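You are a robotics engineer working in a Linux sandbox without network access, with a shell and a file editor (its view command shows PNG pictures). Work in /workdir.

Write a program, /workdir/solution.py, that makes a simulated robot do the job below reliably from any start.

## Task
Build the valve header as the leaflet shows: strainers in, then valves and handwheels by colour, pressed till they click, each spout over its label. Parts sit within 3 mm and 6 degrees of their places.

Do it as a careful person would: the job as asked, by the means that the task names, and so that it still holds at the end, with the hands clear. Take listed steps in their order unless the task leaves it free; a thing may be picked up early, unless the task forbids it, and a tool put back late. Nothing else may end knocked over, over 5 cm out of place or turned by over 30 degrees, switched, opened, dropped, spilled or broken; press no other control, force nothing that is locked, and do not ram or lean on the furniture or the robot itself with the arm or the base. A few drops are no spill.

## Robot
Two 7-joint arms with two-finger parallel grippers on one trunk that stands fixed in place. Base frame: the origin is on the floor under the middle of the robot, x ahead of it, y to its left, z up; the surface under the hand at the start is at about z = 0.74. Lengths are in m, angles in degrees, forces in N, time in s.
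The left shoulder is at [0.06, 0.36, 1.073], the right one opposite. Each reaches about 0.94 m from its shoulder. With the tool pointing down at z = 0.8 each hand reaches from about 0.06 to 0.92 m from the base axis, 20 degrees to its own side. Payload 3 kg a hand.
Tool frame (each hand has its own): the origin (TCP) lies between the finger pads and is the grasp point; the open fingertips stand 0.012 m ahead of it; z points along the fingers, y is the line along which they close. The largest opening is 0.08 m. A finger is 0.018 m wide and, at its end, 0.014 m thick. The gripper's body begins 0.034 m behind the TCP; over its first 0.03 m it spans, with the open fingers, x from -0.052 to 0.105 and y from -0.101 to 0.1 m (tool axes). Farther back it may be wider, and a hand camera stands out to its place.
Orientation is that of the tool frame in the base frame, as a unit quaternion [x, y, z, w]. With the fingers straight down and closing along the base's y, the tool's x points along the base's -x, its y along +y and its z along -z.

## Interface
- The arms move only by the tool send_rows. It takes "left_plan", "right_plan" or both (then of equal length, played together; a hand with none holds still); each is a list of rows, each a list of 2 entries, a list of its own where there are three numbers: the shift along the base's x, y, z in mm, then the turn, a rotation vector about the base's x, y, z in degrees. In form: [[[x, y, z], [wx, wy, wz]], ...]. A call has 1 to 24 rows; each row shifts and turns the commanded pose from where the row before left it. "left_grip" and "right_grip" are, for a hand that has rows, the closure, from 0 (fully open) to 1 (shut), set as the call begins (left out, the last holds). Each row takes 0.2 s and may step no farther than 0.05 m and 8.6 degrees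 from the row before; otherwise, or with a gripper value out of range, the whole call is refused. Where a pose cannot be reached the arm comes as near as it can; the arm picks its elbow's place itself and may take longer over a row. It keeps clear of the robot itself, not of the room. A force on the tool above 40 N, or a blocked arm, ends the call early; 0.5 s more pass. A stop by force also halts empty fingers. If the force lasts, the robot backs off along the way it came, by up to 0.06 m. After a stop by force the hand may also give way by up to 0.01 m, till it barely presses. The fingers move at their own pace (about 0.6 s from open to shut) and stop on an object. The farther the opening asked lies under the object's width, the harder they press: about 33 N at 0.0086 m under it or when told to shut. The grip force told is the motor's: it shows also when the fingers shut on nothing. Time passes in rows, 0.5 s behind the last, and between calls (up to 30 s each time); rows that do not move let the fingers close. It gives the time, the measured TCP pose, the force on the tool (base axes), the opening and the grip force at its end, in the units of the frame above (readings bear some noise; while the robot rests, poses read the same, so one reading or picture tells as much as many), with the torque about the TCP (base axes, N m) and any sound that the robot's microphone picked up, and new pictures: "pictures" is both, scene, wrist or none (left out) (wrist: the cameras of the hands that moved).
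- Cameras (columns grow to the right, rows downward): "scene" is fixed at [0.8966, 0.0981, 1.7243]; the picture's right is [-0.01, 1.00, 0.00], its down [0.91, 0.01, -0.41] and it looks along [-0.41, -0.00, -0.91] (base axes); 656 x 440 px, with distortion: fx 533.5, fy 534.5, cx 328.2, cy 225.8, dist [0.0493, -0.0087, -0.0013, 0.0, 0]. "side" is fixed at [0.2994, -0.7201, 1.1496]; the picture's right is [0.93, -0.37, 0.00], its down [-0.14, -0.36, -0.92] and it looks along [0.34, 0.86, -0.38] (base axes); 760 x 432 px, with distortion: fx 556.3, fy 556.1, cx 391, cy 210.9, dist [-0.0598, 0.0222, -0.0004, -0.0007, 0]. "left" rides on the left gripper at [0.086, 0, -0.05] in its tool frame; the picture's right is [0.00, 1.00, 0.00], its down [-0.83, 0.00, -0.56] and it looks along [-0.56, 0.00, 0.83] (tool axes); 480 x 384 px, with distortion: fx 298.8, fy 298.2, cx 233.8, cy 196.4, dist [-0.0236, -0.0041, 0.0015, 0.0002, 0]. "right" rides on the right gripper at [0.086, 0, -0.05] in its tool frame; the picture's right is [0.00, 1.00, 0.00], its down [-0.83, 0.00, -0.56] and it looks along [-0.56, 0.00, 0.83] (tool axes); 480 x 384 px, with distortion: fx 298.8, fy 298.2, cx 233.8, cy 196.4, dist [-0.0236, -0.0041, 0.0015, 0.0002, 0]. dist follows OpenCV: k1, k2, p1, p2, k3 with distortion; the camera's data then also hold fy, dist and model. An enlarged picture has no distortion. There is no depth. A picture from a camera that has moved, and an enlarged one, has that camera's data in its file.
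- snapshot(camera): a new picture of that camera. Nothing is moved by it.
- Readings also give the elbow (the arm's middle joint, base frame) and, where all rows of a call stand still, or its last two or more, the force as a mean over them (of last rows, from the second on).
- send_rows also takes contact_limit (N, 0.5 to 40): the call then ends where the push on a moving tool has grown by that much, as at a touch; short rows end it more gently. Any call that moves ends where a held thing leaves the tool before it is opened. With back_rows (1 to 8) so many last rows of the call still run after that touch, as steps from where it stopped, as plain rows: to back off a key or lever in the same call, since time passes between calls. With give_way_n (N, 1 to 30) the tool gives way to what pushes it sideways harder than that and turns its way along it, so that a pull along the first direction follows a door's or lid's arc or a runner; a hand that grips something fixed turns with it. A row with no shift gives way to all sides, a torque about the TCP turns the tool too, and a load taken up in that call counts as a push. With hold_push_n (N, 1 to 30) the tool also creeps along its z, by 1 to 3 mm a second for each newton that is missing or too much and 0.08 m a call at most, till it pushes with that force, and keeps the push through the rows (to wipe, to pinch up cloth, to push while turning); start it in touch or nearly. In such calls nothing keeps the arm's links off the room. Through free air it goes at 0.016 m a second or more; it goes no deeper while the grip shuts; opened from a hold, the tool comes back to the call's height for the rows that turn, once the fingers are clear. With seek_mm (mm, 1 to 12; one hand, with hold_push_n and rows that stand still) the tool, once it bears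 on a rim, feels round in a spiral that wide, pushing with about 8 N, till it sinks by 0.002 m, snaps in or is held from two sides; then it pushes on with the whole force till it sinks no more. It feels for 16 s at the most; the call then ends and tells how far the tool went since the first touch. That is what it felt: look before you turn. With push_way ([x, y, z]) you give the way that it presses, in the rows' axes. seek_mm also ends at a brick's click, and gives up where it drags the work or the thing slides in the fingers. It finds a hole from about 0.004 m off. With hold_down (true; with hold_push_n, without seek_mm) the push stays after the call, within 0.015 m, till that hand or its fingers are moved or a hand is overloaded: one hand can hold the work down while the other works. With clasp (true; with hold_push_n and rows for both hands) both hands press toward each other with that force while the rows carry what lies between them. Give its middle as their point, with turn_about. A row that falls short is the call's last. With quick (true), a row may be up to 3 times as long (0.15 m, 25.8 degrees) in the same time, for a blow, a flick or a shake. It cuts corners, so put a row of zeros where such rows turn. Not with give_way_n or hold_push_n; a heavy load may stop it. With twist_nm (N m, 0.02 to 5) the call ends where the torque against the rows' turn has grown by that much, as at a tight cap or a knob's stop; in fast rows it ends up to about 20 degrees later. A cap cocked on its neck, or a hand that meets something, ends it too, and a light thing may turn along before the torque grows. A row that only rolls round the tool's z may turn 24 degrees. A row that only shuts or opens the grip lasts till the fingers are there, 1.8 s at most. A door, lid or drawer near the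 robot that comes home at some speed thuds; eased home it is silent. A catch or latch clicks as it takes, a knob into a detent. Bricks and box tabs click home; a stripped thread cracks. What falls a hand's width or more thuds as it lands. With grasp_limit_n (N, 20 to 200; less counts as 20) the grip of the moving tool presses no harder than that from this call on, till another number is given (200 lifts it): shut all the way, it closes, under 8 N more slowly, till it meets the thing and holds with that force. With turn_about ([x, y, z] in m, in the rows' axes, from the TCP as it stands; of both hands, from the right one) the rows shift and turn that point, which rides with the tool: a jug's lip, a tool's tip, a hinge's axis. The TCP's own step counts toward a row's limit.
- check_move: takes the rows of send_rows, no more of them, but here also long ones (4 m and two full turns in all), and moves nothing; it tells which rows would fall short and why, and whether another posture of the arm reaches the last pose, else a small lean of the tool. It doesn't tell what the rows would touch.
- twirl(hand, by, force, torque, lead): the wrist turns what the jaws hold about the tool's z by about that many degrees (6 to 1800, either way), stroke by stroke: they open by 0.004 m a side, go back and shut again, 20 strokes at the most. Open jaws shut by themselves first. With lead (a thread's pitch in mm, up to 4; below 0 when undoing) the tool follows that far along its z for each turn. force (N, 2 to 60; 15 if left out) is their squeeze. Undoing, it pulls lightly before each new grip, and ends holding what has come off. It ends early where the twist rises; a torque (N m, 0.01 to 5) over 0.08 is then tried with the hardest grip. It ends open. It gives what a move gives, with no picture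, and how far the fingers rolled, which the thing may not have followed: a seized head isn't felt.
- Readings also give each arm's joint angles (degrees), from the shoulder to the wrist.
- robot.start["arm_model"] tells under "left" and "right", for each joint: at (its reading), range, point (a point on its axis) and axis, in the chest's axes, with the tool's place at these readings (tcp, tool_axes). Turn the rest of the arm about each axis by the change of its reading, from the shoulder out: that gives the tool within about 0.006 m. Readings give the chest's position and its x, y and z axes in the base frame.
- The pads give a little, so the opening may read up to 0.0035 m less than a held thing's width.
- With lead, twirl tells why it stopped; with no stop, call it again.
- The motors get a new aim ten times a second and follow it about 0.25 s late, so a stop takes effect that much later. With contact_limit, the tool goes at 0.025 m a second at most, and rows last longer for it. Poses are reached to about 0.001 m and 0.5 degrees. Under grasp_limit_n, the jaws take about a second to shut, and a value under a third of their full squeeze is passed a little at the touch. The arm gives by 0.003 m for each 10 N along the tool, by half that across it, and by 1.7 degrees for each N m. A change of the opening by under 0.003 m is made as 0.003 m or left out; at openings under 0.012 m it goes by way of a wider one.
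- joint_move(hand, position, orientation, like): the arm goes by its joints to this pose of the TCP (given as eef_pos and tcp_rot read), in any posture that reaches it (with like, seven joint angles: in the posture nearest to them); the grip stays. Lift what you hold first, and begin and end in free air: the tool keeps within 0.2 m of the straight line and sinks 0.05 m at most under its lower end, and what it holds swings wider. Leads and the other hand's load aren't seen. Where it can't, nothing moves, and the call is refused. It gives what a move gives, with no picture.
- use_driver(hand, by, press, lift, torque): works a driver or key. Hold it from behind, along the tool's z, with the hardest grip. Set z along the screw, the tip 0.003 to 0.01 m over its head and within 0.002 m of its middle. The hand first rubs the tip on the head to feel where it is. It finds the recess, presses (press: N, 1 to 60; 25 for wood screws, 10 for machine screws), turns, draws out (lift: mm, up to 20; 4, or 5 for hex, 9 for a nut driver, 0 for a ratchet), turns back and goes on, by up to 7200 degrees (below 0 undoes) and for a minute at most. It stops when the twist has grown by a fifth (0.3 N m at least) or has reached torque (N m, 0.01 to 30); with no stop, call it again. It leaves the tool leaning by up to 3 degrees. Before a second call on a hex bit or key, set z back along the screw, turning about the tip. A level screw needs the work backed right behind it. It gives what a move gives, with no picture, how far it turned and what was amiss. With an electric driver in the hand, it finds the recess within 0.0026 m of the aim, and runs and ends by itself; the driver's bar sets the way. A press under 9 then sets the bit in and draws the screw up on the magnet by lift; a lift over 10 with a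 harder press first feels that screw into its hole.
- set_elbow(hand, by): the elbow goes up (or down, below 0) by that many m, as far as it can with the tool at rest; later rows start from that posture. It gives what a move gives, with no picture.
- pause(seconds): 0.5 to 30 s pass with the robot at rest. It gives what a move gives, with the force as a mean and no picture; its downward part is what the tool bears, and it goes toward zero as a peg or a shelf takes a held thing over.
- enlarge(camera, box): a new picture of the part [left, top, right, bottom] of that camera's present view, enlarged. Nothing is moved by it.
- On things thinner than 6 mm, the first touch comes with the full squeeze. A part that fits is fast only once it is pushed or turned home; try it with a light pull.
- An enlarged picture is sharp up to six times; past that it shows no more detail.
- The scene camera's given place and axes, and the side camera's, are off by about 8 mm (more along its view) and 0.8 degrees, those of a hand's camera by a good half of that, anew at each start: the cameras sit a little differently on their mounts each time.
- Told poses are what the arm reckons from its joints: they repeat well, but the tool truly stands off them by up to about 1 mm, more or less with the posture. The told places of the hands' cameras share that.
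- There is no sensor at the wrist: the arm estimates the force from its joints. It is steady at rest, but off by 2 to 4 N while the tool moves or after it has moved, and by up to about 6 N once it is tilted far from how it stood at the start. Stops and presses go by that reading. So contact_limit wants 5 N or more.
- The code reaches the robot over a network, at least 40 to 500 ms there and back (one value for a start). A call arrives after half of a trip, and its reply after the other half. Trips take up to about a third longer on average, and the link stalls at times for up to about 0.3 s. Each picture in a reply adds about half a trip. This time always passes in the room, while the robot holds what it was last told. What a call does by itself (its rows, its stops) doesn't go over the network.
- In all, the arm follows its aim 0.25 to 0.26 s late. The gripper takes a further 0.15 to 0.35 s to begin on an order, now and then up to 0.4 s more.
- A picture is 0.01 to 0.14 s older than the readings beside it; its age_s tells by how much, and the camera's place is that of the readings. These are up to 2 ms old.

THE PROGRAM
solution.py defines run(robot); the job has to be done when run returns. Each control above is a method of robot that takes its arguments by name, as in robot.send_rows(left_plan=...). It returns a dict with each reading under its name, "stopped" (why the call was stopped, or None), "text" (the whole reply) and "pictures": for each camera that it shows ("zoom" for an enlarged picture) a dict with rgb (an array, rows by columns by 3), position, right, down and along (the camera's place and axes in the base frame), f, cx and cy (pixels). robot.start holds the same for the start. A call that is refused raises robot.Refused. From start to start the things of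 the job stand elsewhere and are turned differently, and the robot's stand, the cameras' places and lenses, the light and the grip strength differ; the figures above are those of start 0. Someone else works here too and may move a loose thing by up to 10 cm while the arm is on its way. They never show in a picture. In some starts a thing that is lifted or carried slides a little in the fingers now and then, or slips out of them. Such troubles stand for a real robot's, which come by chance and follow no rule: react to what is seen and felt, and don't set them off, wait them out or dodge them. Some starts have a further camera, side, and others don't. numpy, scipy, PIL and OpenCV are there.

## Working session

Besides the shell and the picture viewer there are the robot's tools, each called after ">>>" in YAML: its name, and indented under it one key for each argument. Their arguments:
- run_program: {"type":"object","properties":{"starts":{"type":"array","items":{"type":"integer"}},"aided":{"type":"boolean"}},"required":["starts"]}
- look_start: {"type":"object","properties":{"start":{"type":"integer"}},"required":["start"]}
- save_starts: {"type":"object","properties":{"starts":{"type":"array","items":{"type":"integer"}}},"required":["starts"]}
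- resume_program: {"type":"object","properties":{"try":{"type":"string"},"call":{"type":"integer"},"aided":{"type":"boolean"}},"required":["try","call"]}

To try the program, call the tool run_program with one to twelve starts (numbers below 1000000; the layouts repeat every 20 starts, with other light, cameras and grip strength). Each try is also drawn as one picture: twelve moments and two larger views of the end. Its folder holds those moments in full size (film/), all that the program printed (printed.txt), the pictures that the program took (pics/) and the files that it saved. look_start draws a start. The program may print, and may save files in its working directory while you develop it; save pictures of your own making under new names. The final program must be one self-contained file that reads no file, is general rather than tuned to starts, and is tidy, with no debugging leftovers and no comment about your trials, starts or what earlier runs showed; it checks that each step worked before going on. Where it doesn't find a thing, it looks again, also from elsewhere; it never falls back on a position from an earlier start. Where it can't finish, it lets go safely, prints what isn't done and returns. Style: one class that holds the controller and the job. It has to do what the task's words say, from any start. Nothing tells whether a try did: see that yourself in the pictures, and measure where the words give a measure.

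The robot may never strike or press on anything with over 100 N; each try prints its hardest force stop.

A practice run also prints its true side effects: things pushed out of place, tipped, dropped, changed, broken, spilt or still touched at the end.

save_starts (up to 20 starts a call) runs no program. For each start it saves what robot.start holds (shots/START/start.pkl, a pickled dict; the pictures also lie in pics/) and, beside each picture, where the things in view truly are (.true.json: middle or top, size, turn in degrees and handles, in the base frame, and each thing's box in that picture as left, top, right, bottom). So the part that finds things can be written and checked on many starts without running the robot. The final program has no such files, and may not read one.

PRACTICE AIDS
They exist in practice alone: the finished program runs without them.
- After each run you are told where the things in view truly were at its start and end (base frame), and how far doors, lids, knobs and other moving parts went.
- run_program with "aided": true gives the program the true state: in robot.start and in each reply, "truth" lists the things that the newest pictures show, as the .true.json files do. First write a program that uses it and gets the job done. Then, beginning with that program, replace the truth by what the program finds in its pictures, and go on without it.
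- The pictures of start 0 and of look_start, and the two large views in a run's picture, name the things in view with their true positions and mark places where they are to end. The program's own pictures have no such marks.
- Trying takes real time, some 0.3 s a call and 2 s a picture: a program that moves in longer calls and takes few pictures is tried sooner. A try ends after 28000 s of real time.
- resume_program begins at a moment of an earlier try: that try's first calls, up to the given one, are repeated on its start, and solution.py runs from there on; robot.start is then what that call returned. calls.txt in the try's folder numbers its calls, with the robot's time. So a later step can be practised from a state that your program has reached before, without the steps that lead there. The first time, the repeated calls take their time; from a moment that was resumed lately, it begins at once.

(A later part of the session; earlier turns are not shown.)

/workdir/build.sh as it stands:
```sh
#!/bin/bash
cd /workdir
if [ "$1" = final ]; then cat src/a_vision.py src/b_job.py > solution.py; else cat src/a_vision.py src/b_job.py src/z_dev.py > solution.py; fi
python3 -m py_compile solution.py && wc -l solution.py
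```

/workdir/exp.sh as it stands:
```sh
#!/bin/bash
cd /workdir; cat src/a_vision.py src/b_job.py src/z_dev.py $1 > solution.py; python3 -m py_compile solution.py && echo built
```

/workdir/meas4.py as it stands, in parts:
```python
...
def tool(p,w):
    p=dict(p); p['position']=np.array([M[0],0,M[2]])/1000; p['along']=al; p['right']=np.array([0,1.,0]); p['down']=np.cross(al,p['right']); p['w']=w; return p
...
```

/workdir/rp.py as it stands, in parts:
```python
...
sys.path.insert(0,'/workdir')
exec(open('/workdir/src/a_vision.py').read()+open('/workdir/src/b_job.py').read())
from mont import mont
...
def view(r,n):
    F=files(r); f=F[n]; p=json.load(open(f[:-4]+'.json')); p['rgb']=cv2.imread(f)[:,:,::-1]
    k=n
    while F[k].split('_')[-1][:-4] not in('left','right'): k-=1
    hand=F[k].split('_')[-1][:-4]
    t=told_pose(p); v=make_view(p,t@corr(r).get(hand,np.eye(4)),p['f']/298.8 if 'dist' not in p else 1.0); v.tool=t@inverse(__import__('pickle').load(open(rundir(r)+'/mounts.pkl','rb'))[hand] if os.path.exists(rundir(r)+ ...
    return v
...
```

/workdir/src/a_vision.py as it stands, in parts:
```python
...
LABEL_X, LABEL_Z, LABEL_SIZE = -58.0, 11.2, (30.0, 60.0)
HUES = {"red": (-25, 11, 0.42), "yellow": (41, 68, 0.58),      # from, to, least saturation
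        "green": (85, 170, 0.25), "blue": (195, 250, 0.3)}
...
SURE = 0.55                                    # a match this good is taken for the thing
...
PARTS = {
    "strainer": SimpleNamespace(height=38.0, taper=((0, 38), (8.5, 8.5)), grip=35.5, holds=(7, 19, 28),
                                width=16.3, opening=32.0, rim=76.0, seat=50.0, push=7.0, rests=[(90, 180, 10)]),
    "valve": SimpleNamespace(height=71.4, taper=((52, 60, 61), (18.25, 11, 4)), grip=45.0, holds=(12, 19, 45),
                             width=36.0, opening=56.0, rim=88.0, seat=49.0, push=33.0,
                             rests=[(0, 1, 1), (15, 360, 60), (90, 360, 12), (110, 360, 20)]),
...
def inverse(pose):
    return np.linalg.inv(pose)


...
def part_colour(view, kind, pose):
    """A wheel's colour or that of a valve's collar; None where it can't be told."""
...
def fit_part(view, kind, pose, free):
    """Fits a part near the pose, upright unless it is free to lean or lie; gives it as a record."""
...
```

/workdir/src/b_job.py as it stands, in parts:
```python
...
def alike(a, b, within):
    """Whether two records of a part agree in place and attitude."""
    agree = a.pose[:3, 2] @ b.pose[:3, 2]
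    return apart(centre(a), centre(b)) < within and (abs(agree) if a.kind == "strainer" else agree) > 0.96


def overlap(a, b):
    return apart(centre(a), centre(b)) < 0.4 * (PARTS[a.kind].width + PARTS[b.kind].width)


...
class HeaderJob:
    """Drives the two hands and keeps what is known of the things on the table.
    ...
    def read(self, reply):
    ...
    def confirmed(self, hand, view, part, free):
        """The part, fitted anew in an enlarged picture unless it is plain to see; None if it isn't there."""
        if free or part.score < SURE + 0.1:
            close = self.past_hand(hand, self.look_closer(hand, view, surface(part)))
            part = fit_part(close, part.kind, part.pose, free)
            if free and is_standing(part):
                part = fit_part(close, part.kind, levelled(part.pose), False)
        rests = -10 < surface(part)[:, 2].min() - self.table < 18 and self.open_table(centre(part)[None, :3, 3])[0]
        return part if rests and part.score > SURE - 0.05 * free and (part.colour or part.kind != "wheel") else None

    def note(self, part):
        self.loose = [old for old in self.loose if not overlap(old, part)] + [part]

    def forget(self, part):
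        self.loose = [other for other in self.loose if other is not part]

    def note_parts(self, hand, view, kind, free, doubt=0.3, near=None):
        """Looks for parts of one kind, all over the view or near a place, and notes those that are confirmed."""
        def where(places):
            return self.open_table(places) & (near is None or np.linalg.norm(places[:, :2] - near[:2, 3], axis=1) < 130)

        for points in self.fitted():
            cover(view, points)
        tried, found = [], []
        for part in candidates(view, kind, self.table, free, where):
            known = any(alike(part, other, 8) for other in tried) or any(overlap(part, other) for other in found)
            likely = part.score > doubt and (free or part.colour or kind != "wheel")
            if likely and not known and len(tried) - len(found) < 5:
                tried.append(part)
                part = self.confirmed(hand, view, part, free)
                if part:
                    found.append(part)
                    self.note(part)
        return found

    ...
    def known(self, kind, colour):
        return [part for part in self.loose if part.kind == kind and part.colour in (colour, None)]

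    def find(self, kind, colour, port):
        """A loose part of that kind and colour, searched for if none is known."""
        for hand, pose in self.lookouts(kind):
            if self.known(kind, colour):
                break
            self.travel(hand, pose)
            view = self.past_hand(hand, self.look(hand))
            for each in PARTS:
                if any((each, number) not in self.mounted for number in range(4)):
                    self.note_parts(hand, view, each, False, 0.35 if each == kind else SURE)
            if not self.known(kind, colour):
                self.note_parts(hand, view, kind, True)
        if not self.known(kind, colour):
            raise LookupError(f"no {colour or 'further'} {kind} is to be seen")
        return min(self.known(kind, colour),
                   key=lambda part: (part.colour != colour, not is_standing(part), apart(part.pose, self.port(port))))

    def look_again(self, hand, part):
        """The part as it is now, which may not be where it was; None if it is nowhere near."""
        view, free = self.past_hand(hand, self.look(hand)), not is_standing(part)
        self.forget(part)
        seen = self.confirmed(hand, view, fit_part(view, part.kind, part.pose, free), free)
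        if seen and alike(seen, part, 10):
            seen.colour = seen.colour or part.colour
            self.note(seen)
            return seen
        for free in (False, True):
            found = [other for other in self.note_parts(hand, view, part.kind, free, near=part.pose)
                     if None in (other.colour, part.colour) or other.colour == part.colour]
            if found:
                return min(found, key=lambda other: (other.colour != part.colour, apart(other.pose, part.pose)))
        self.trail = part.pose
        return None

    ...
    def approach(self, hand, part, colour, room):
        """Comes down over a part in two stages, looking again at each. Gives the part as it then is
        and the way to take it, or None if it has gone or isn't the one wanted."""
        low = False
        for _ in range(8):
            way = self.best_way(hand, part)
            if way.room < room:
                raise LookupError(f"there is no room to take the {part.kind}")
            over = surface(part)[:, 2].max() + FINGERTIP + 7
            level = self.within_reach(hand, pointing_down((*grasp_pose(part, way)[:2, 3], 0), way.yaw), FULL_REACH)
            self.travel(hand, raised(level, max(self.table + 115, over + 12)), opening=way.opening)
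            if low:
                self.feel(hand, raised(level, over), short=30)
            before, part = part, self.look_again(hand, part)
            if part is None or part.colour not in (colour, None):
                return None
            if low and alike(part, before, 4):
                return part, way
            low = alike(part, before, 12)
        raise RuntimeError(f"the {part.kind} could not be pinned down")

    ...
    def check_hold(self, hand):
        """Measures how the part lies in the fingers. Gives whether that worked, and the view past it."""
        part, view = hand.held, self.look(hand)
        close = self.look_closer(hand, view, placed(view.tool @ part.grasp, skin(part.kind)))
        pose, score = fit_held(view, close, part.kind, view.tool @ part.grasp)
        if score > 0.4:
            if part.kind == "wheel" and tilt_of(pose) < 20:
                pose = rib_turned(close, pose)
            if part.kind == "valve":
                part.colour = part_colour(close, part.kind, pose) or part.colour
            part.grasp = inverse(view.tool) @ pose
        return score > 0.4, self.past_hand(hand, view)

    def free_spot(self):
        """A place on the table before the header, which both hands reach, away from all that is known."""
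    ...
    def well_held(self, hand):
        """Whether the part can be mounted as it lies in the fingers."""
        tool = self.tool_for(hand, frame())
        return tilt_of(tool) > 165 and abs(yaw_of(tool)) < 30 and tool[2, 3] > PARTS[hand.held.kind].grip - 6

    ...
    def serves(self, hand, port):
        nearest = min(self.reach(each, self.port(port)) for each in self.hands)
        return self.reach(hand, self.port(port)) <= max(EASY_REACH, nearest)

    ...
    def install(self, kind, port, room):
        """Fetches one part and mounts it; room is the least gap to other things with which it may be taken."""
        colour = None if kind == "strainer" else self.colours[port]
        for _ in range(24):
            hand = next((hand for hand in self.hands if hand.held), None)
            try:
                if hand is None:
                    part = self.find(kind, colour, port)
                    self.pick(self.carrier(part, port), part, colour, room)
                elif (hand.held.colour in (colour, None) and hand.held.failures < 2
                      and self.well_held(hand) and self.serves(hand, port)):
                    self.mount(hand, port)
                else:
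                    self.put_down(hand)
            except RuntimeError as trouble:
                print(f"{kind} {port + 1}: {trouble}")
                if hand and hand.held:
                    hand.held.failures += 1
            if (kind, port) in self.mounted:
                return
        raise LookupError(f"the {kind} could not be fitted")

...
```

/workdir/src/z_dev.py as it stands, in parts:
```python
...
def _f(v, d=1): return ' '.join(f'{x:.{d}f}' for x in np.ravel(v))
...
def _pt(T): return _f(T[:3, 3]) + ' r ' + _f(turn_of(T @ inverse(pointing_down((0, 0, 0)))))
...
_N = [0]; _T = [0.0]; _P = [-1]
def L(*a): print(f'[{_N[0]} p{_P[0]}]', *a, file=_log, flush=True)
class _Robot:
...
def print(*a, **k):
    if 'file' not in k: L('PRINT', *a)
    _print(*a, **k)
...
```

```bash
cd /workdir && python3 - <<'E'
s=open('src/a_vision.py').read()
s=s.replace('"yellow": (41, 68, 0.58)','"yellow": (35, 68, 0.52)')
open('src/a_vision.py','w').write(s)
s=open('src/b_job.py').read()
def rep(a,b):
    global s
    assert s.count(a)==1,a
    s=s.replace(a,b)
rep('''        return part if rests and part.score > SURE - 0.05 * free and (part.colour or part.kind != "wheel") else None

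    def note(self, part):
        self.loose = [old for old in self.loose if not overlap(old, part)] + [part]
''','''        return part if rests and part.score > SURE - 0.05 * free else None

    def note(self, part):
        """Records the part in place of what was thought to be there. As brass may pass for yellow,
        that colour doesn't overrule an earlier reading."""
        for old in self.loose:
            if old.kind == part.kind and alike(old, part, 10) and part.colour in (None, "yellow"):
                part.colour = old.colour or part.colour
        self.loose = [old for old in self.loose if not overlap(old, part)] + [part]
''')
rep('''                part = self.confirmed(hand, view, part, free)
                if part:
''','''                part = self.confirmed(hand, view, part, free)
                if part and (part.colour or kind != "wheel"):
''')
rep('''        return [part for part in self.loose if part.kind == kind and part.colour in (colour, None)]
''','''        """The loose parts that may be the one wanted; a colour that is already on the header was misread."""
        colours = [colour, None] + [self.colours[port] for each, port in self.mounted if each == kind]
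        return [part for part in self.loose if part.kind == kind and part.colour in colours]
''')
rep('''            for each in PARTS:
                if any(''','''            for each in ("strainer", "wheel", "valve"):    # a piece of a larger part may pass for a smaller one
                if any(''')
rep('''        self.forget(part)
        seen = self.confirmed(hand, view, fit_part(view, part.kind, part.pose, free), free)
        if seen and alike(seen, part, 10):
            seen.colour = seen.colour or part.colour
            self.note(seen)
            return seen
''','''        seen = self.confirmed(hand, view, fit_part(view, part.kind, part.pose, free), free)
        if seen and alike(seen, part, 10):
            self.note(seen)
            return seen
        self.forget(part)
''')
rep('''            if part is None or part.colour not in (colour, None):
''','''            if not any(part is other for other in self.known(before.kind, colour)):
''')
rep('''            if part.kind == "valve":
                part.colour = part_colour(close, part.kind, pose) or part.colour
            part.grasp = inverse(view.tool) @ pose
''','''            part.grasp = inverse(view.tool) @ pose
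            if part.kind != "strainer" and self.well_held(hand):
                part.colour = part_colour(close, part.kind, pose) or part.colour
''')
rep('''                elif (hand.held.colour in (colour, None) and hand.held.failures < 2
                      and self.well_held(hand) and self.serves(hand, port)):
''','''                elif hand.held.failures < 2 and self.well_held(hand) and self.serves(hand, port):
''')
open('src/b_job.py','w').write(s)
E
grep -n "failures" src/b_job.py
```

```text
541:        part.grasp, part.width, part.opening, part.failures = pinched(part, way, hand.tool), hand.width, way.opening, 0
734:                elif hand.held.failures < 2 and self.well_held(hand) and self.serves(hand, port):
741:                    hand.held.failures += 1
```

```bash
cd /workdir && python3 - <<'E'
s=open('src/b_job.py').read()
a='''                elif hand.held.failures < 2 and self.well_held(hand) and self.serves(hand, port):
'''
b='''                elif (hand.held.colour in (colour, None) and hand.held.failures < 2
                      and self.well_held(hand) and self.serves(hand, port)):
'''
assert a in s
open('src/b_job.py','w').write(s.replace(a,b))
E
./build.sh; cat tmp/x2.py; grep -c . runs/019_start19/calls.txt; grep -n "install" runs/019_start19/log.txt runs/019_start10/log.txt| head -30
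```

```text
1465 solution.py

def run(robot):
    j = HeaderJob(_Robot(robot)); R = j.robot
    _pk.dump({h.name: h.mount for h in j.hands}, open('mounts.pkl', 'wb'))
    rng = np.random.default_rng(int(abs(j.hands[0].tool[0, 3]) * 100))
    j.find_header()
    for h in j.hands: j.calibrate(h)
    log = []
    for kind, port in [('wheel', 0), ('wheel', 1), ('wheel', 2), ('strainer', 0), ('strainer', 1), ('strainer', 3), ('valve', 1), ('valve', 2)]:
        try:
            colour = None if kind == 'strainer' else j.colours[port]
            part = j.find(kind, colour, port); h = j.carrier(part, port)
            j.pick(h, part, colour)
            end = raised(j.tool_for(h, j.port(port, PARTS[kind].rim)), 35)
            start = raised(h.aim, max(end[2, 3] - h.aim[2, 3], 0) if kind == 'wheel' else 0)
            if kind == 'wheel': j.glide(h, start)
            rows = path(h.aim, raised(end, max(h.aim[2, 3] - end[2, 3], 0)), 30)
            k = int(rng.uniform(0, 0.55) * len(rows))
            h.held = None
            if k: j.send(h, rows[:k])
            j.send(h, rows[k:k + 5], opening=PARTS[kind].opening)
            L('DROP', kind, port, k, len(rows), _pt(rows[k]))
            j.loose = []
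            R.pause(seconds=4)
        except RuntimeError as e: print(e)
    for h in j.hands: j.park(h)
    truth = R.snapshot(camera='scene')['truth']
    data = []
    def shot(h, tag):
        rep = R.snapshot(camera=h.name); data.append((_P[0], tag, h.name, h.width, rep['truth']))
    for x, y in grid((0, -150), (-300, -100, 100, 300)):
        pose = pointing_down(j.header[:3, 3] + (x, y, 185)); h = min(j.hands, key=lambda h: j.reach(h, pose))
        try: j.travel(h, j.within_reach(h, pose, 770), opening=80); shot(h, 'lookout')
        except RuntimeError as e: print(e)
    for t in truth:
        if any(w in t['name'] for w in ('strainer', 'push-fit', ' handwheel')) and t['tilt'] > 5:
            c = np.array(t['centre']) * 1000
            print(t['name'], _f(inverse(j.header)[:3] @ np.r_[c, 1], 0), 'tilt', t['tilt'], 'yaw', t['yaw'])
            for z, yaw in ((130, 0), (125, 50)):
                pose = pointing_down((c[0], c[1], j.table + z), yaw); h = min(j.hands, key=lambda h: j.reach(h, pose))
                if c[2] < 700 or j.reach(h, pose) > 790 or j.reach(h, pose) < 300 or c[0] > j.header[0, 3] + 120: continue
                try:
                    j.travel(h, pose); shot(h, t['name'])
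                    if yaw == 0:
                        v = j.look(h); j.look_closer(h, v, c + grid((-30, 30), (-30, 30), (0,)))
                except RuntimeError as e: print(e)
    _pk.dump(dict(data=data, header=j.header, truth=truth), open('data.pkl', 'wb'))
1181
runs/019_start19/log.txt:30:[23 p9] install strainer 0 0
runs/019_start19/log.txt:83:[64 p27] install strainer 1 0
runs/019_start19/log.txt:124:[98 p38] install strainer 2 0
runs/019_start19/log.txt:161:[128 p47] install strainer 3 0
runs/019_start19/log.txt:233:[184 p64] install valve 0 0
runs/019_start19/log.txt:317:[252 p79] install valve 1 0
runs/019_start19/log.txt:370:[297 p87] install valve 2 0
runs/019_start19/log.txt:424:[343 p95] install valve 3 0
runs/019_start19/log.txt:477:[388 p103] install wheel 0 0
runs/019_start19/log.txt:527:[425 p112] install wheel 1 0
runs/019_start19/log.txt:1138:[755 p347] install wheel 2 0
runs/019_start19/log.txt:1255:[840 p373] install wheel 3 0
runs/019_start19/log.txt:1325:[893 p385] install wheel 1 -10
runs/019_start10/log.txt:21:[15 p5] install strainer 0 0
runs/019_start10/log.txt:65:[51 p19] install strainer 1 0
runs/019_start10/log.txt:103:[82 p28] install strainer 2 0
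runs/019_start10/log.txt:140:[112 p37] install strainer 3 0
runs/019_start10/log.txt:205:[164 p51] install valve 0 0
runs/019_start10/log.txt:264:[213 p61] install valve 1 0
runs/019_start10/log.txt:319:[260 p69] install valve 2 0
runs/019_start10/log.txt:373:[306 p77] install valve 3 0
runs/019_start10/log.txt:424:[349 p85] install wheel 0 0
runs/019_start10/log.txt:473:[385 p94] install wheel 1 0
runs/019_start10/log.txt:516:[418 p102] install wheel 2 0
runs/019_start10/log.txt:560:[452 p110] install wheel 3 0
```

```bash
cd /workdir && cat > tmp/x4_base.py <<'E'

def run(robot):
    t0 = _time.process_time()
    j = HeaderJob(_Robot(robot)); R = j.robot
    _pk.dump({h.name: h.mount for h in j.hands}, open('mounts.pkl', 'wb'))
    rng = np.random.default_rng(int(abs(j.hands[0].tool[0, 3]) * 100) + SEED)
    send, pick = j.send, j.pick
    S = SimpleNamespace(left=None, count=0, fresh=set())
    def pick2(hand, part, colour, room):
        S.left = None
        key = (part.kind, len(j.mounted))
        if key not in S.fresh and rng.random() < CHANCE.get(part.kind, 0):
            S.left = rng.uniform(*RANGE)
        S.fresh.add(key)
        return pick(hand, part, colour, room)
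    def send2(hand, poses, opening=None, **o):
        if hand.held and S.left is not None and len(poses) > 4 and not o.get('contact_limit'):
            d = np.cumsum([np.linalg.norm(b[:3, 3] - a[:3, 3]) for a, b in zip([hand.aim] + poses, poses)])
            if d[-1] > S.left:
                k = max(int(np.argmax(d > S.left)) - 1, 0); S.left = None
                held, hand.held = hand.held, None
                if k: send(hand, poses[:k])
                send(hand, poses[k:k + 3], opening=held.opening)
                send(hand, [hand.aim], opening=0)
                hand.held = held
                L('DROP', held.kind, held.colour, _pt(hand.tool))
                R.pause(seconds=2)
                for t in R.snapshot(camera='scene').get('truth') or []:
                    if any(w in t['name'] for w in ('strainer', 'push-fit', ' handwheel')) and (t['tilt'] > 4 or (held.colour or 'mesh') in t['name'] and {'strainer': 'strainer', 'valve': 'push-fit', 'wheel': 'handwheel'}[held.kind] in t['name']):
                        L('   LIES', t['name'], _f(np.array(t['centre']) * 1000, 0), 'tilt', t['tilt'], 'yaw', t['yaw'])
                return send(hand, [hand.aim])
            S.left -= d[-1]
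        return send(hand, poses, opening, **o)
    j.send, j.pick = send2, pick2
    for kind in SKIP:
        PARTS_SKIP.append(kind)
    try: j.run()
    except Exception: L(_tb.format_exc()); raise
    print(f'calls {_N[0]} time {_T[0]:.0f} cpu {_time.process_time() - t0:.0f}')
PARTS_SKIP = []
E
cat > drop.sh <<'E'
#!/bin/bash
# usage: drop.sh "{'valve':0.8}" "(30,330)" seed
cd /workdir; { echo "CHANCE=$1; RANGE=$2; SEED=${3:-0}; SKIP=()"; cat tmp/x4_base.py; } > tmp/x4.py; ./exp.sh tmp/x4.py
E
chmod +x drop.sh; ./drop.sh "{'valve':0.8}" "(40,330)" 0
cat > ev.sh <<'E'
#!/bin/bash
# events of a run, without row lines
grep -v '^\[[0-9]* p[0-9-]*\]       [lr] ' /workdir/runs/$1/log.txt | grep -v "  header\|zoomfit\|  stem\|HOME" | cut -c1-${2:-170}
E
chmod +x ev.sh
```

```text
built
```

>>> run_program:
  starts: [0,3,5,7]
  aided: true

```text
start 0: the program ran to its end; ended at 586 s after 402 calls; force stops 0; side effects: none; picture: runs/022_start0/film.png
truly, at the start (base frame, m): copper header middle [0.608, 0.078, 0.778], turned -93.0 degrees; mesh strainer middle [0.681, -0.156, 0.764], turned -90.0 degrees; mesh strainer middle [0.681, -0.202, 0.764], turned -90.0 degrees; mesh strainer middle [0.681, -0.248, 0.764], turned -90.0 degrees; mesh strainer middle [0.681, -0.294, 0.764], turned -90.0 degrees; red push-fit valve middle [0.662, 0.335, 0.781], turned -90.0 degrees; red handwheel middle [0.623, -0.18, 0.753], turned -90.0 degrees; blue push-fit valve middle [0.572, 0.435, 0.781], turned -90.0 degrees; blue handwheel middle [0.557, -0.27, 0.753], turned -90.0 degrees; yellow push-fit valve middle [0.662, 0.435, 0.781], turned -90.0 degrees; yellow handwheel middle [0.623, -0.27, 0.753], turned -90.0 degrees; green push-fit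 valve middle [0.572, 0.335, 0.781], turned -90.0 degrees; green handwheel middle [0.557, -0.18, 0.753], turned -90.0 degrees; handwheel tray middle [0.615, -0.225, 0.747], turned -90.0 degrees; valve tray middle [0.615, 0.385, 0.747], turned -90.0 degrees; header leaflet middle [0.839, 0.095, 0.873], turned -91.0 degrees
truly, at the end (base frame, m): copper header middle [0.608, 0.078, 0.778], turned -93.0 degrees; mesh strainer middle [0.623, -0.042, 0.809], turned -94.0 degrees; mesh strainer middle [0.627, 0.037, 0.809], turned -92.0 degrees; mesh strainer middle [0.631, 0.117, 0.809], turned -93.0 degrees; mesh strainer middle [0.634, 0.197, 0.809], turned -93.0 degrees; red push-fit valve middle [0.626, 0.197, 0.825], turned -93.0 degrees; red handwheel middle [0.623, -0.18, 0.753], turned -90.0 degrees; blue push-fit valve middle [0.622, 0.117, 0.825], turned -93.0 degrees; blue handwheel middle [0.557, -0.27, 0.753], turned -90.0 degrees; yellow push-fit valve middle [0.696, 0.214, 0.76], turned 13.0 degrees; yellow handwheel middle [0.623, -0.27, 0.753], turned -90.0 degrees; green push-fit valve middle [0.614, -0.042, 0.825], turned -93.0 degrees; green handwheel middle [0.557, -0.18, 0.753], turned -90.0 degrees; valve tray middle [0.615, 0.385, 0.747], turned -90.0 degrees; handwheel tray middle [0.615, -0.225, 0.747], turned -90.0 degrees
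valve 1: the valve slipped out of the left hand
valve 2: the valve slipped out of the left hand
valve 2: there is no room to take the valve
valve 2: there is no room to take the valve
Not done: valve 2, wheel 1, wheel 2, wheel 3, wheel 4
calls 402 time 586 cpu 25

start 3: the program ran to its end; ended at 1733 s after 1255 calls; force stops 0; side effects: none; picture: runs/022_start3/film.png
truly, at the start (base frame, m): copper header middle [0.612, 0.08, 0.778], turned -75.0 degrees; mesh strainer middle [0.681, -0.156, 0.764], turned -90.0 degrees; mesh strainer middle [0.681, -0.202, 0.764], turned -90.0 degrees; mesh strainer middle [0.681, -0.248, 0.764], turned -90.0 degrees; mesh strainer middle [0.681, -0.294, 0.764], turned -90.0 degrees; red push-fit valve middle [0.662, 0.335, 0.781], turned -90.0 degrees; red handwheel middle [0.623, -0.18, 0.753], turned -90.0 degrees; blue push-fit valve middle [0.572, 0.435, 0.781], turned -90.0 degrees; blue handwheel middle [0.557, -0.27, 0.753], turned -90.0 degrees; yellow push-fit valve middle [0.662, 0.435, 0.781], turned -90.0 degrees; yellow handwheel middle [0.623, -0.27, 0.753], turned -90.0 degrees; green push-fit valve middle [0.572, 0.335, 0.781], turned -90.0 degrees; green handwheel middle [0.557, -0.18, 0.753], turned -90.0 degrees; valve tray middle [0.615, 0.385, 0.747], turned -90.0 degrees; header leaflet middle [0.83, 0.089, 0.873], turned -91.0 degrees; handwheel tray middle [0.615, -0.225, 0.747], turned -90.0 degrees
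truly, at the end (base frame, m): copper header middle [0.612, 0.08, 0.778], turned -75.0 degrees; mesh strainer middle [0.663, -0.03, 0.809], turned -102.0 degrees; mesh strainer middle [0.642, 0.047, 0.809], turned -75.0 degrees; mesh strainer middle [0.621, 0.124, 0.809], turned -75.0 degrees; mesh strainer middle [0.601, 0.201, 0.809], turned -77.0 degrees; red push-fit valve middle [0.594, 0.2, 0.835], turned -75.0 degrees; red handwheel middle [0.623, -0.18, 0.753], turned -90.0 degrees; blue push-fit valve middle [0.614, 0.122, 0.825], turned -75.0 degrees; blue handwheel middle [0.557, -0.27, 0.753], turned -90.0 degrees; yellow push-fit valve middle [0.634, 0.045, 0.825], turned -75.0 degrees; yellow handwheel middle [0.623, -0.27, 0.753], turned -90.0 degrees; green push-fit valve middle [0.655, -0.033, 0.825], turned -75.0 degrees; green handwheel middle [0.557, -0.18, 0.753], turned -90.0 degrees; valve tray middle [0.616, 0.391, 0.747], turned -90.0 degrees; handwheel tray middle [0.615, -0.225, 0.747], turned -90.0 degrees
valve 1: the valve slipped out of the left hand
valve 2: the valve slipped out of the left hand
valve 3: the valve slipped out of the left hand
valve 4: the valve slipped out of the left hand
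valve 4: no red valve is to be seen
valve 4: no red valve is to be seen
Not done: valve 4, wheel 1, wheel 2, wheel 3, wheel 4
calls 1255 time 1732 cpu 312

start 5: the program ran to its end; ended at 1415 s after 733 calls; force stops 0; side effects: none; picture: runs/022_start5/film.png
truly, at the start (base frame, m): copper header middle [0.668, 0.022, 0.778], turned -91.0 degrees; mesh strainer middle [0.731, -0.206, 0.764], turned -90.0 degrees; mesh strainer middle [0.731, -0.252, 0.764], turned -90.0 degrees; mesh strainer middle [0.731, -0.298, 0.764], turned -90.0 degrees; mesh strainer middle [0.731, -0.344, 0.764], turned -90.0 degrees; red push-fit valve middle [0.712, 0.285, 0.781], turned -90.0 degrees; red handwheel middle [0.673, -0.23, 0.753], turned -90.0 degrees; blue push-fit valve middle [0.622, 0.385, 0.781], turned -90.0 degrees; blue handwheel middle [0.607, -0.32, 0.753], turned -90.0 degrees; yellow push-fit valve middle [0.712, 0.385, 0.781], turned -90.0 degrees; yellow handwheel middle [0.673, -0.32, 0.753], turned -90.0 degrees; green push-fit valve middle [0.622, 0.285, 0.781], turned -90.0 degrees; green handwheel middle [0.607, -0.23, 0.753], turned -90.0 degrees; valve tray middle [0.665, 0.335, 0.747], turned -90.0 degrees; handwheel tray middle [0.665, -0.275, 0.747], turned -90.0 degrees
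truly, at the end (base frame, m): copper header middle [0.668, 0.022, 0.778], turned -91.0 degrees; mesh strainer middle [0.687, -0.098, 0.809], turned -91.0 degrees; mesh strainer middle [0.688, -0.018, 0.809], turned -91.0 degrees; mesh strainer middle [0.69, 0.062, 0.809], turned -91.0 degrees; mesh strainer middle [0.691, 0.142, 0.809], turned -93.0 degrees; red push-fit valve middle [0.683, 0.142, 0.825], turned -91.0 degrees; red handwheel middle [0.691, 0.142, 0.858], turned -92.0 degrees; blue push-fit valve middle [0.681, 0.062, 0.825], turned -91.0 degrees; blue handwheel middle [0.689, 0.062, 0.858], turned -91.0 degrees; yellow push-fit valve middle [0.68, -0.018, 0.825], turned -90.0 degrees; yellow handwheel middle [0.688, -0.018, 0.858], turned -90.0 degrees; green push-fit valve middle [0.678, -0.098, 0.825], turned -91.0 degrees; green handwheel middle [0.686, -0.098, 0.858], turned -91.0 degrees; valve tray middle [0.658, 0.335, 0.747], turned -90.0 degrees; handwheel tray middle [0.665, -0.275, 0.747], turned -90.0 degrees
valve 1: the valve slipped out of the left hand
valve 2: the valve slipped out of the left hand
valve 3: the valve slipped out of the left hand
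valve 4: the valve slipped out of the left hand
The header is built.
calls 733 time 1414 cpu 43

start 7: the program ran to its end; ended at 1317 s after 773 calls; force stops 0; side effects: none; picture: runs/022_start7/film.png
truly, at the start (base frame, m): copper header middle [0.658, 0.025, 0.778], turned -90.0 degrees; mesh strainer middle [0.731, -0.206, 0.764], turned -90.0 degrees; mesh strainer middle [0.731, -0.252, 0.764], turned -90.0 degrees; mesh strainer middle [0.731, -0.298, 0.764], turned -90.0 degrees; mesh strainer middle [0.731, -0.344, 0.764], turned -90.0 degrees; red push-fit valve middle [0.712, 0.285, 0.781], turned -90.0 degrees; red handwheel middle [0.673, -0.23, 0.753], turned -90.0 degrees; blue push-fit valve middle [0.622, 0.385, 0.781], turned -90.0 degrees; blue handwheel middle [0.607, -0.32, 0.753], turned -90.0 degrees; yellow push-fit valve middle [0.712, 0.385, 0.781], turned -90.0 degrees; yellow handwheel middle [0.673, -0.32, 0.753], turned -90.0 degrees; green push-fit valve middle [0.622, 0.285, 0.781], turned -90.0 degrees; green handwheel middle [0.607, -0.23, 0.753], turned -90.0 degrees; handwheel tray middle [0.665, -0.275, 0.747], turned -90.0 degrees; valve tray middle [0.665, 0.335, 0.747], turned -90.0 degrees; header leaflet middle [0.883, 0.005, 0.873], turned -91.0 degrees
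truly, at the end (base frame, m): copper header middle [0.658, 0.025, 0.778], turned -90.0 degrees; mesh strainer middle [0.678, -0.096, 0.809], turned -90.0 degrees; mesh strainer middle [0.678, -0.015, 0.809], turned -87.0 degrees; mesh strainer middle [0.679, 0.065, 0.809], turned -90.0 degrees; mesh strainer middle [0.679, 0.145, 0.809], turned -90.0 degrees; red push-fit valve middle [0.671, 0.145, 0.825], turned -90.0 degrees; red handwheel middle [0.679, 0.145, 0.858], turned -90.0 degrees; blue push-fit valve middle [0.67, 0.065, 0.825], turned -90.0 degrees; blue handwheel middle [0.678, 0.065, 0.858], turned -90.0 degrees; yellow push-fit valve middle [0.67, -0.015, 0.825], turned -90.0 degrees; yellow handwheel middle [0.678, -0.015, 0.858], turned -91.0 degrees; green push-fit valve middle [0.67, -0.095, 0.825], turned -90.0 degrees; green handwheel middle [0.678, -0.095, 0.858], turned -92.0 degrees; valve tray middle [0.665, 0.335, 0.747], turned -90.0 degrees; handwheel tray middle [0.665, -0.275, 0.747], turned -90.0 degrees
valve 1: the valve slipped out of the left hand
valve 2: the valve slipped out of the left hand
valve 3: the valve slipped out of the left hand
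valve 4: the valve slipped out of the left hand
The header is built.
calls 773 time 1317 cpu 47
```

```bash
cd /workdir && for s in 0 3 5 7; do echo == $s; ./ev.sh 022_start$s | grep -E "DROP|LIES|PRINT|install valve|MOUNTED valve"; done; ./ev.sh 022_start0 | sed -n '/install valve 0/,/install valve 2/p' | head -120
```

```text
== 0
[169 p56] install valve 0 0
[183 p59] DROP valve green 602.6 132.4 900.5 r 0.0 0.2 -1.1
[185 p60]    LIES green push-fit valve 540 225 760 tilt 113 yaw -136.0
[187 p60] PRINT valve 1: the valve slipped out of the left hand
[282 p88]   MOUNTED valve 0 0.85 -0.1 0.0 49.2 r -0.1 -0.0 -0.1 ERR 0.7 0.3 0.2 yaw -3 tilt 0 green 
[282 p88] install valve 1 0
[295 p90] DROP valve yellow 646.1 222.0 926.7 r 0.0 0.0 -1.6
[297 p91]    LIES yellow push-fit valve 696 214 760 tilt 91 yaw 13.0
[299 p91] PRINT valve 2: the valve slipped out of the left hand
[312 p103] PRINT valve 2: there is no room to take the valve
[312 p103] install valve 2 0
[356 p111]   MOUNTED valve 2 0.86 -0.1 -0.1 48.9 r 0.1 0.2 0.2 ERR -0.8 0.3 -0.3 yaw -3 tilt 0 blue p
[356 p111] install valve 3 0
[401 p119]   MOUNTED valve 3 0.82 -0.0 -0.2 48.9 r 0.0 0.1 -0.1 ERR -0.6 0.3 -0.2 yaw -3 tilt 0 red pu
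[401 p119] install valve 1 -10
[401 p119] PRINT valve 2: there is no room to take the valve
[402 p119] PRINT Not done: valve 2, wheel 1, wheel 2, wheel 3, wheel 4
[402 p119] PRINT calls 402 time 586 cpu 25
== 3
[165 p52] install valve 0 0
[180 p56] DROP valve green 614.6 179.9 901.4 r -0.0 0.1 6.1
[182 p57]    LIES green push-fit valve 636 261 770 tilt 83 yaw 38.0
[184 p57] PRINT valve 1: the valve slipped out of the left hand
[281 p88]   MOUNTED valve 0 0.86 -0.1 -0.0 49.3 r -0.1 0.2 0.0 ERR 0.1 0.7 0.3 yaw 15 tilt 1 green 
[281 p88] install valve 1 0
[293 p90] DROP valve yellow 669.5 436.5 875.1 r -0.1 0.1 0.2
[295 p91]    LIES yellow push-fit valve 662 436 781 tilt 0 yaw -90.0
[297 p91] PRINT valve 2: the valve slipped out of the left hand
[344 p100]   MOUNTED valve 1 0.85 -0.2 -0.0 49.1 r -0.2 0.2 0.2 ERR 0.3 0.5 -0.1 yaw 15 tilt 0 yellow
[344 p100] install valve 2 0
[357 p102] DROP valve blue 605.8 240.0 926.9 r -0.1 -0.2 9.3
[359 p103]    LIES blue push-fit valve 582 260 778 tilt 35 yaw -61.0
[361 p103] PRINT valve 3: the valve slipped out of the left hand
[630 p297]   MOUNTED valve 2 0.86 -0.0 -0.0 49.0 r 0.0 0.1 -0.2 ERR -0.3 0.5 -0.0 yaw 15 tilt 0 blue p
[630 p297] install valve 3 0
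[642 p299] DROP valve red 600.7 202.0 907.5 r -0.1 -0.2 15.4
[644 p300]    LIES red push-fit valve 594 200 835 tilt 3 yaw -75.0
[646 p300] PRINT valve 4: the valve slipped out of the left hand
[867 p479] PRINT valve 4: no red valve is to be seen
[867 p479] install valve 3 -10
[1254 p800] PRINT valve 4: no red valve is to be seen
[1255 p800] PRINT Not done: valve 4, wheel 1, wheel 2, wheel 3, wheel 4
[1255 p800] PRINT calls 1255 time 1732 cpu 312
== 5
[164 p53] install valve 0 0
[180 p58] DROP valve green 518.4 89.4 895.3 r -0.0 0.1 2.1
[182 p59]    LIES green push-fit valve 517 100 776 tilt 0 yaw -88.0
[184 p59] PRINT valve 1: the valve slipped out of the left hand
[235 p70]   MOUNTED valve 0 0.87 -0.1 -0.0 49.2 r 0.2 0.1 0.3 ERR 0.5 0.2 0.5 yaw -1 tilt 0 green 
[235 p70] install valve 1 0
[248 p72] DROP valve yellow 705.7 210.5 928.4 r 0.1 0.0 -0.3
[250 p73]    LIES yellow push-fit valve 618 191 764 tilt 91 yaw 168.0
[252 p73] PRINT valve 2: the valve slipped out of the left hand
[331 p95]   MOUNTED valve 1 0.84 -0.1 -0.1 49.0 r -0.1 -0.1 0.4 ERR 0.0 -0.1 0.2 yaw 0 tilt 0 yellow
[331 p95] install valve 2 0
[343 p97] DROP valve blue 629.9 385.7 903.7 r -0.1 0.0 0.1
[345 p98]    LIES blue push-fit valve 583 413 766 tilt 81 yaw -112.0
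[347 p98] PRINT valve 3: the valve slipped out of the left hand
[437 p123]   MOUNTED valve 2 0.80 -0.1 -0.1 48.9 r -0.1 -0.0 -0.1 ERR -0.1 -0.3 0.3 yaw -1 tilt 0 blue p
[437 p123] install valve 3 0
[448 p125] DROP valve red 720.5 285.8 885.3 r 0.0 0.0 0.0
[450 p126]    LIES red push-fit valve 731 371 768 tilt 91 yaw 28.0
[452 p126] PRINT valve 4: the valve slipped out of the left hand
[573 p162]   MOUNTED valve 3 0.77 -0.1 -0.1 48.8 r 0.1 -0.1 -0.1 ERR -0.7 -0.1 0.3 yaw -1 tilt 0 red pu
[733 p202] PRINT The header is built.
[733 p202] PRINT calls 733 time 1414 cpu 43
== 7
[168 p55] install valve 0 0
[182 p59] DROP valve green 632.6 264.2 896.4 r 0.1 0.0 0.1
[184 p60]    LIES green push-fit valve 624 281 781 tilt 0 yaw -90.0
[186 p60] PRINT valve 1: the valve slipped out of the left hand
[235 p70]   MOUNTED valve 0 0.86 -0.0 -0.1 49.1 r -0.3 -0.0 -0.1 ERR -0.2 0.4 0.2 yaw 0 tilt 0 green 
[235 p70] install valve 1 0
[247 p72] DROP valve yellow 720.2 385.5 894.1 r -0.1 -0.1 -0.1
[249 p73]    LIES yellow push-fit valve 683 330 769 tilt 91 yaw 132.0
[251 p73] PRINT valve 2: the valve slipped out of the left hand
[441 p131]   MOUNTED valve 1 0.85 -0.0 0.2 49.2 r 0.2 0.2 0.1 ERR 0.1 0.3 0.7 yaw 0 tilt 0 yellow
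[441 p131] install valve 2 0
[454 p133] DROP valve blue 630.1 386.2 864.9 r 0.1 0.0 2.3
[456 p134]    LIES blue push-fit valve 622 386 781 tilt 0 yaw -90.0
[458 p134] PRINT valve 3: the valve slipped out of the left hand
[504 p143]   MOUNTED valve 2 0.87 -0.1 -0.0 49.1 r -0.1 0.3 -0.1 ERR -0.5 0.2 0.2 yaw 0 tilt 0 blue p
[504 p143] install valve 3 0
[515 p145] DROP valve red 720.1 284.8 927.0 r 0.3 0.1 -0.1
[517 p146]    LIES red push-fit valve 704 390 760 tilt 90 yaw -105.0
[519 p146] PRINT valve 4: the valve slipped out of the left hand
[609 p170]   MOUNTED valve 3 0.84 0.1 -0.3 48.9 r -0.4 -0.1 -0.2 ERR 0.3 0.2 0.2 yaw 0 tilt 0 red pu
[773 p212] PRINT The header is built.
[773 p212] PRINT calls 773 time 1317 cpu 47
[169 p56] install valve 0 0
[171 p57]   confirm 0 valve green 0.73 579.3 334.8 779.7 tilt 0 head 1 -> same ERR -0.5 -0.2 -1.0 yaw 0 tilt 0 green 
[171 p57]   confirm 0 valve blue 0.70 579.2 435.0 780.2 tilt 0 head 1 -> same ERR -0.6 -0.0 -0.5 yaw 0 tilt 0 blue p
[171 p57]   confirm 0 valve red 0.66 669.4 334.9 779.7 tilt 0 head -0 -> same ERR -0.4 -0.1 -1.0 yaw 0 tilt 0 red pu
[171 p57]   confirm 0 valve yellow 0.66 670.2 435.4 778.7 tilt 0 head 0 -> same ERR 0.4 0.4 -2.0 yaw 0 tilt 0 yellow
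[171 p57] pick left valve green 0.73 579.3 334.8 744.0 r 0.0 0.0 1.3 green 0
[171 p57]   WAY left cost 1.1 room 7.1 yaw 2.0 pitch 0.0 hold 45.0 end False
[173 p58]   confirm 0 valve green 0.76 579.7 334.6 780.2 tilt 0 head -0 -> same ERR -0.1 -0.4 -0.5 yaw 0 tilt 0 green 
[173 p58]   AGAIN valve green 0.76 579.7 334.6 780.2 tilt 0 head -0
[173 p58]   WAY left cost 1.0 room 7.6 yaw 0.0 pitch 0.0 hold 45.0 end False
[176 p59]   confirm 0 valve green 0.78 579.8 334.7 780.3 tilt 0 head -0 -> same ERR -0.0 -0.3 -0.4 yaw 0 tilt 0 green 
[176 p59]   AGAIN valve green 0.78 579.8 334.7 780.3 tilt 0 head -0
[180 p59] mount left 0
[183 p59] DROP valve green 602.6 132.4 900.5 r 0.0 0.2 -1.1
[185 p60]    LIES green push-fit valve 540 225 760 tilt 113 yaw -136.0
[187 p60] PRINT valve 1: the valve slipped out of the left hand
[189 p61]   confirm 0 valve red 0.65 670.0 336.0 779.8 tilt 0 head -1 -> same ERR 0.2 1.0 -0.9 yaw 0 tilt 0 red pu
[190 p62]   confirm 1 valve red 0.66 670.3 336.3 779.4 tilt 0 head -1 -> valve red 0.86 669.2 335.1 780.6 tilt 0 head -1 ERR -0.6 0.1 -0.1 yaw 0 tilt 0 red pu
[191 p63]   confirm 1 valve green 0.50 537.5 232.1 762.9 tilt 114 head 177 -> valve green 0.69 537.2 231.8 763.7 tilt 114 head 178 ERR -1.9 -0.5 1.0 yaw -46 tilt 113 gree
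[192 p64]   confirm 1 valve None 0.50 551.4 44.3 778.6 tilt 22 head 159 -> None 
[193 p65]   confirm 1 valve None 0.44 565.1 35.6 762.9 tilt 112 head 177 -> None 
[194 p66]   confirm 1 valve None 0.43 565.6 54.3 764.2 tilt 112 head 179 -> None 
[195 p67]   confirm 1 valve yellow 0.42 557.5 47.3 761.5 tilt 125 head -72 -> None 
[196 p68]   confirm 1 valve None 0.39 560.2 63.4 759.2 tilt 123 head -81 -> None 
[196 p68]   WAY left cost 6.3 room 6.2 yaw -2.0 pitch -14 hold 19 end False
[196 p68]   WAY right cost 6.9 room 6.2 yaw -2.0 pitch -14 hold 19 end False
[196 p68] pick left valve green 0.69 569.9 230.5 778.0 r -67.9 -96.6 41.7 green 0
[196 p68]   WAY left cost 6.3 room 6.2 yaw -2.0 pitch -14 hold 19 end False
[199 p70]   confirm 1 valve green 0.61 537.7 232.0 762.3 tilt 114 head 178 -> valve green 0.79 537.5 232.1 762.7 tilt 113 head 178 ERR -1.5 -0.1 -0.2 yaw -46 tilt 113 gre
[199 p70]   AGAIN valve green 0.79 537.5 232.1 762.7 tilt 113 head 178
[199 p70]   WAY left cost 6.3 room 6.1 yaw -2.0 pitch -14 hold 19 end False
[203 p72]   confirm 1 valve green 0.70 537.7 232.0 762.3 tilt 114 head 178 -> valve green 0.80 537.8 232.1 762.1 tilt 114 head 178 ERR -1.1 0.1 -1.1 yaw -46 tilt 113 gree
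[203 p72]   AGAIN valve green 0.80 537.8 232.1 762.1 tilt 114 head 178
[207 p72] put_down left
[207 p72]   DOWN 413.5 38.8 764.2 yaw -137 pitch 12 part tilt 88
[211 p74]   HELD valve 0.81 was 18.0 -0.0 0.4 r -54.4 -88.3 45.9 now 18.4 -0.1 -0.6 r -52.4 -88.7 44.7
[211 p74]   DOWN 413.5 38.8 765.8 yaw -137 pitch 12 part tilt 87
[216 p74]   WAY left cost 3.6 room 4.1 yaw -138.0 pitch -28 hold 19 end False
[216 p74]   WAY right cost 6.6 room 6.7 yaw 42.0 pitch 0 hold 19 end False
[216 p74] pick left valve green 0.80 400.5 27.5 759.3 r -91.5 14.9 -59.7 green 0
[216 p74]   WAY left cost 3.6 room 4.1 yaw -138.0 pitch -28 hold 19 end False
[219 p76]   confirm 1 valve green 0.61 425.5 50.5 756.7 tilt 90 head 44 -> valve green 0.76 425.6 50.6 757.0 tilt 90 head 44 ERR -0.6 -0.1 -0.3 yaw 223 tilt 90 green 
[219 p76]   AGAIN valve green 0.76 425.6 50.6 757.0 tilt 90 head 44
[219 p76]   WAY left cost 3.1 room 5.3 yaw -136.0 pitch -28 hold 19 end False
[223 p78]   confirm 1 valve green 0.73 425.4 50.8 757.1 tilt 90 head 44 -> valve green 0.80 425.5 51.0 757.4 tilt 90 head 44 ERR -0.7 0.3 0.1 yaw 223 tilt 90 green 
[223 p78]   AGAIN valve green 0.80 425.5 51.0 757.4 tilt 90 head 44
[227 p78] put_down left
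[227 p78]   DOWN 413.5 38.8 760.9 yaw -137 pitch 54 part tilt 8
[230 p80]   HELD valve 0.81 was 15.6 0.0 -11.0 r -39.7 -53.2 65.6 now 15.5 -0.2 -11.0 r -41.2 -52.6 65.9
[230 p80]   DOWN 413.5 38.8 761.0 yaw -137 pitch 54 part tilt 9
[235 p80] pick right valve green 0.80 413.6 38.9 739.2 r 0.0 0.0 -63.1 green 0
[235 p80]   WAY right cost 2.3 room 7.6 yaw -56.0 pitch 0.0 hold 45.0 end False
[240 p81]   confirm 0 valve None 0.65 414.4 40.2 775.3 tilt 0 head -62 -> same ERR 0.7 1.1 -0.4 yaw -62 tilt 0 green 
[240 p81]   AGAIN valve green 0.65 414.4 40.2 775.3 tilt 0 head -62
[240 p81]   WAY right cost 2.3 room 7.6 yaw -56.0 pitch 0.0 hold 45.0 end False
[243 p82]   confirm 0 valve None 0.73 414.6 40.2 775.4 tilt 0 head -62 -> same ERR 0.9 1.1 -0.3 yaw -62 tilt 0 green 
[243 p82]   AGAIN valve green 0.73 414.6 40.2 775.4 tilt 0 head -62
[247 p82] mount right 0
[250 p84]   HELD valve 0.79 was -0.4 -0.0 -45.0 r 0.0 -0.2 -6.5 now -1.1 -0.1 -44.6 r -0.1 -0.2 -6.7
[253 p86]   HELD valve 0.77 was -1.1 -0.1 -44.6 r -0.1 -0.2 -6.7 now -1.0 -0.1 -44.6 r -0.1 -0.2 -6.7
[282 p88]   MOUNTED valve 0 0.85 -0.1 0.0 49.2 r -0.1 -0.0 -0.1 ERR 0.7 0.3 0.2 yaw -3 tilt 0 green 
[282 p88] install valve 1 0
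[282 p88] pick left valve yellow 0.66 670.2 435.4 743.0 r 0.0 0.0 0.3 yellow 0
[282 p88]   WAY left cost 1.3 room 5.8 yaw 0.0 pitch 0.0 hold 45.0 end False
[285 p89]   confirm 0 valve yellow 0.75 669.7 434.6 780.2 tilt 0 head 0 -> same ERR -0.1 -0.4 -0.5 yaw 0 tilt 0 yellow
[285 p89]   AGAIN valve yellow 0.75 669.7 434.6 780.2 tilt 0 head 0
[285 p89]   WAY left cost 1.3 room 7.2 yaw 0.0 pitch 0.0 hold 45.0 end False
[288 p90]   confirm 0 valve yellow 0.79 669.6 434.5 780.5 tilt 0 head 0 -> same ERR -0.2 -0.5 -0.2 yaw 0 tilt 0 yellow
[288 p90]   AGAIN valve yellow 0.79 669.6 434.5 780.5 tilt 0 head 0
[292 p90] mount left 1
[295 p90] DROP valve yellow 646.1 222.0 926.7 r 0.0 0.0 -1.6
[297 p91]    LIES yellow push-fit valve 696 214 760 tilt 91 yaw 13.0
[299 p91] PRINT valve 2: the valve slipped out of the left hand
[302 p93]   confirm 0 valve red 0.63 670.2 335.8 779.3 tilt 0 head -0 -> valve red 0.86 669.4 335.0 780.4 tilt 0 head -0 ERR -0.5 0.0 -0.3 yaw 0 tilt 0 red pu
[303 p94]   confirm 0 valve None 0.40 751.1 146.7 786.1 tilt 0 head -165 -> None 
[304 p95]   confirm 0 valve None 0.36 655.0 225.3 777.2 tilt 0 head 122 -> None 
[305 p96]   confirm 0 valve None 0.36 660.2 194.9 774.8 tilt 0 head 69 -> None 
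[306 p97]   confirm 1 valve red 0.63 670.7 336.2 778.6 tilt 0 head -3 -> valve red 0.86 669.4 335.0 780.5 tilt 0 head -0 ERR -0.5 0.0 -0.2 yaw 0 tilt 0 red pu
[307 p98]   confirm 1 valve yellow 0.51 702.1 216.2 757.6 tilt 90 head 100 -> valve yellow 0.69 702.8 215.9 756.8 tilt 91 head 100 ERR -0.7 0.7 -1.2 yaw 103 tilt 91 yello
[308 p99]   confirm 1 valve None 0.47 568.9 64.0 773.6 tilt 110 head -172 -> None 
[309 p100]   confirm 1 valve None 0.44 561.2 57.7 763.0 tilt 116 head -89 -> None 
[310 p101]   confirm 1 valve None 0.41 673.0 214.9 764.3 tilt 121 head 70 -> None 
[311 p102]   confirm 1 valve None 0.40 671.6 214.8 764.5 tilt 96 head 55 -> None 
[312 p103]   confirm 1 valve None 0.40 666.4 213.1 773.1 tilt 115 head 38 -> None 
[312 p103]   WAY left cost 60.4 room -10.2 yaw -2.0 pitch 0.0 hold 35.7 end True
[312 p103]   WAY right cost 72.6 room -10.2 yaw -2.0 pitch 0.0 hold 35.7 end True
[312 p103] pick left valve yellow 0.69 708.8 180.8 757.5 r -91.6 3.8 19.0 yellow 0
[312 p103]   WAY left cost 60.4 room -10.2 yaw -2.0 pitch 0.0 hold 35.7 end True
[312 p103] PRINT valve 2: there is no room to take the valve
[312 p103] install valve 2 0
```

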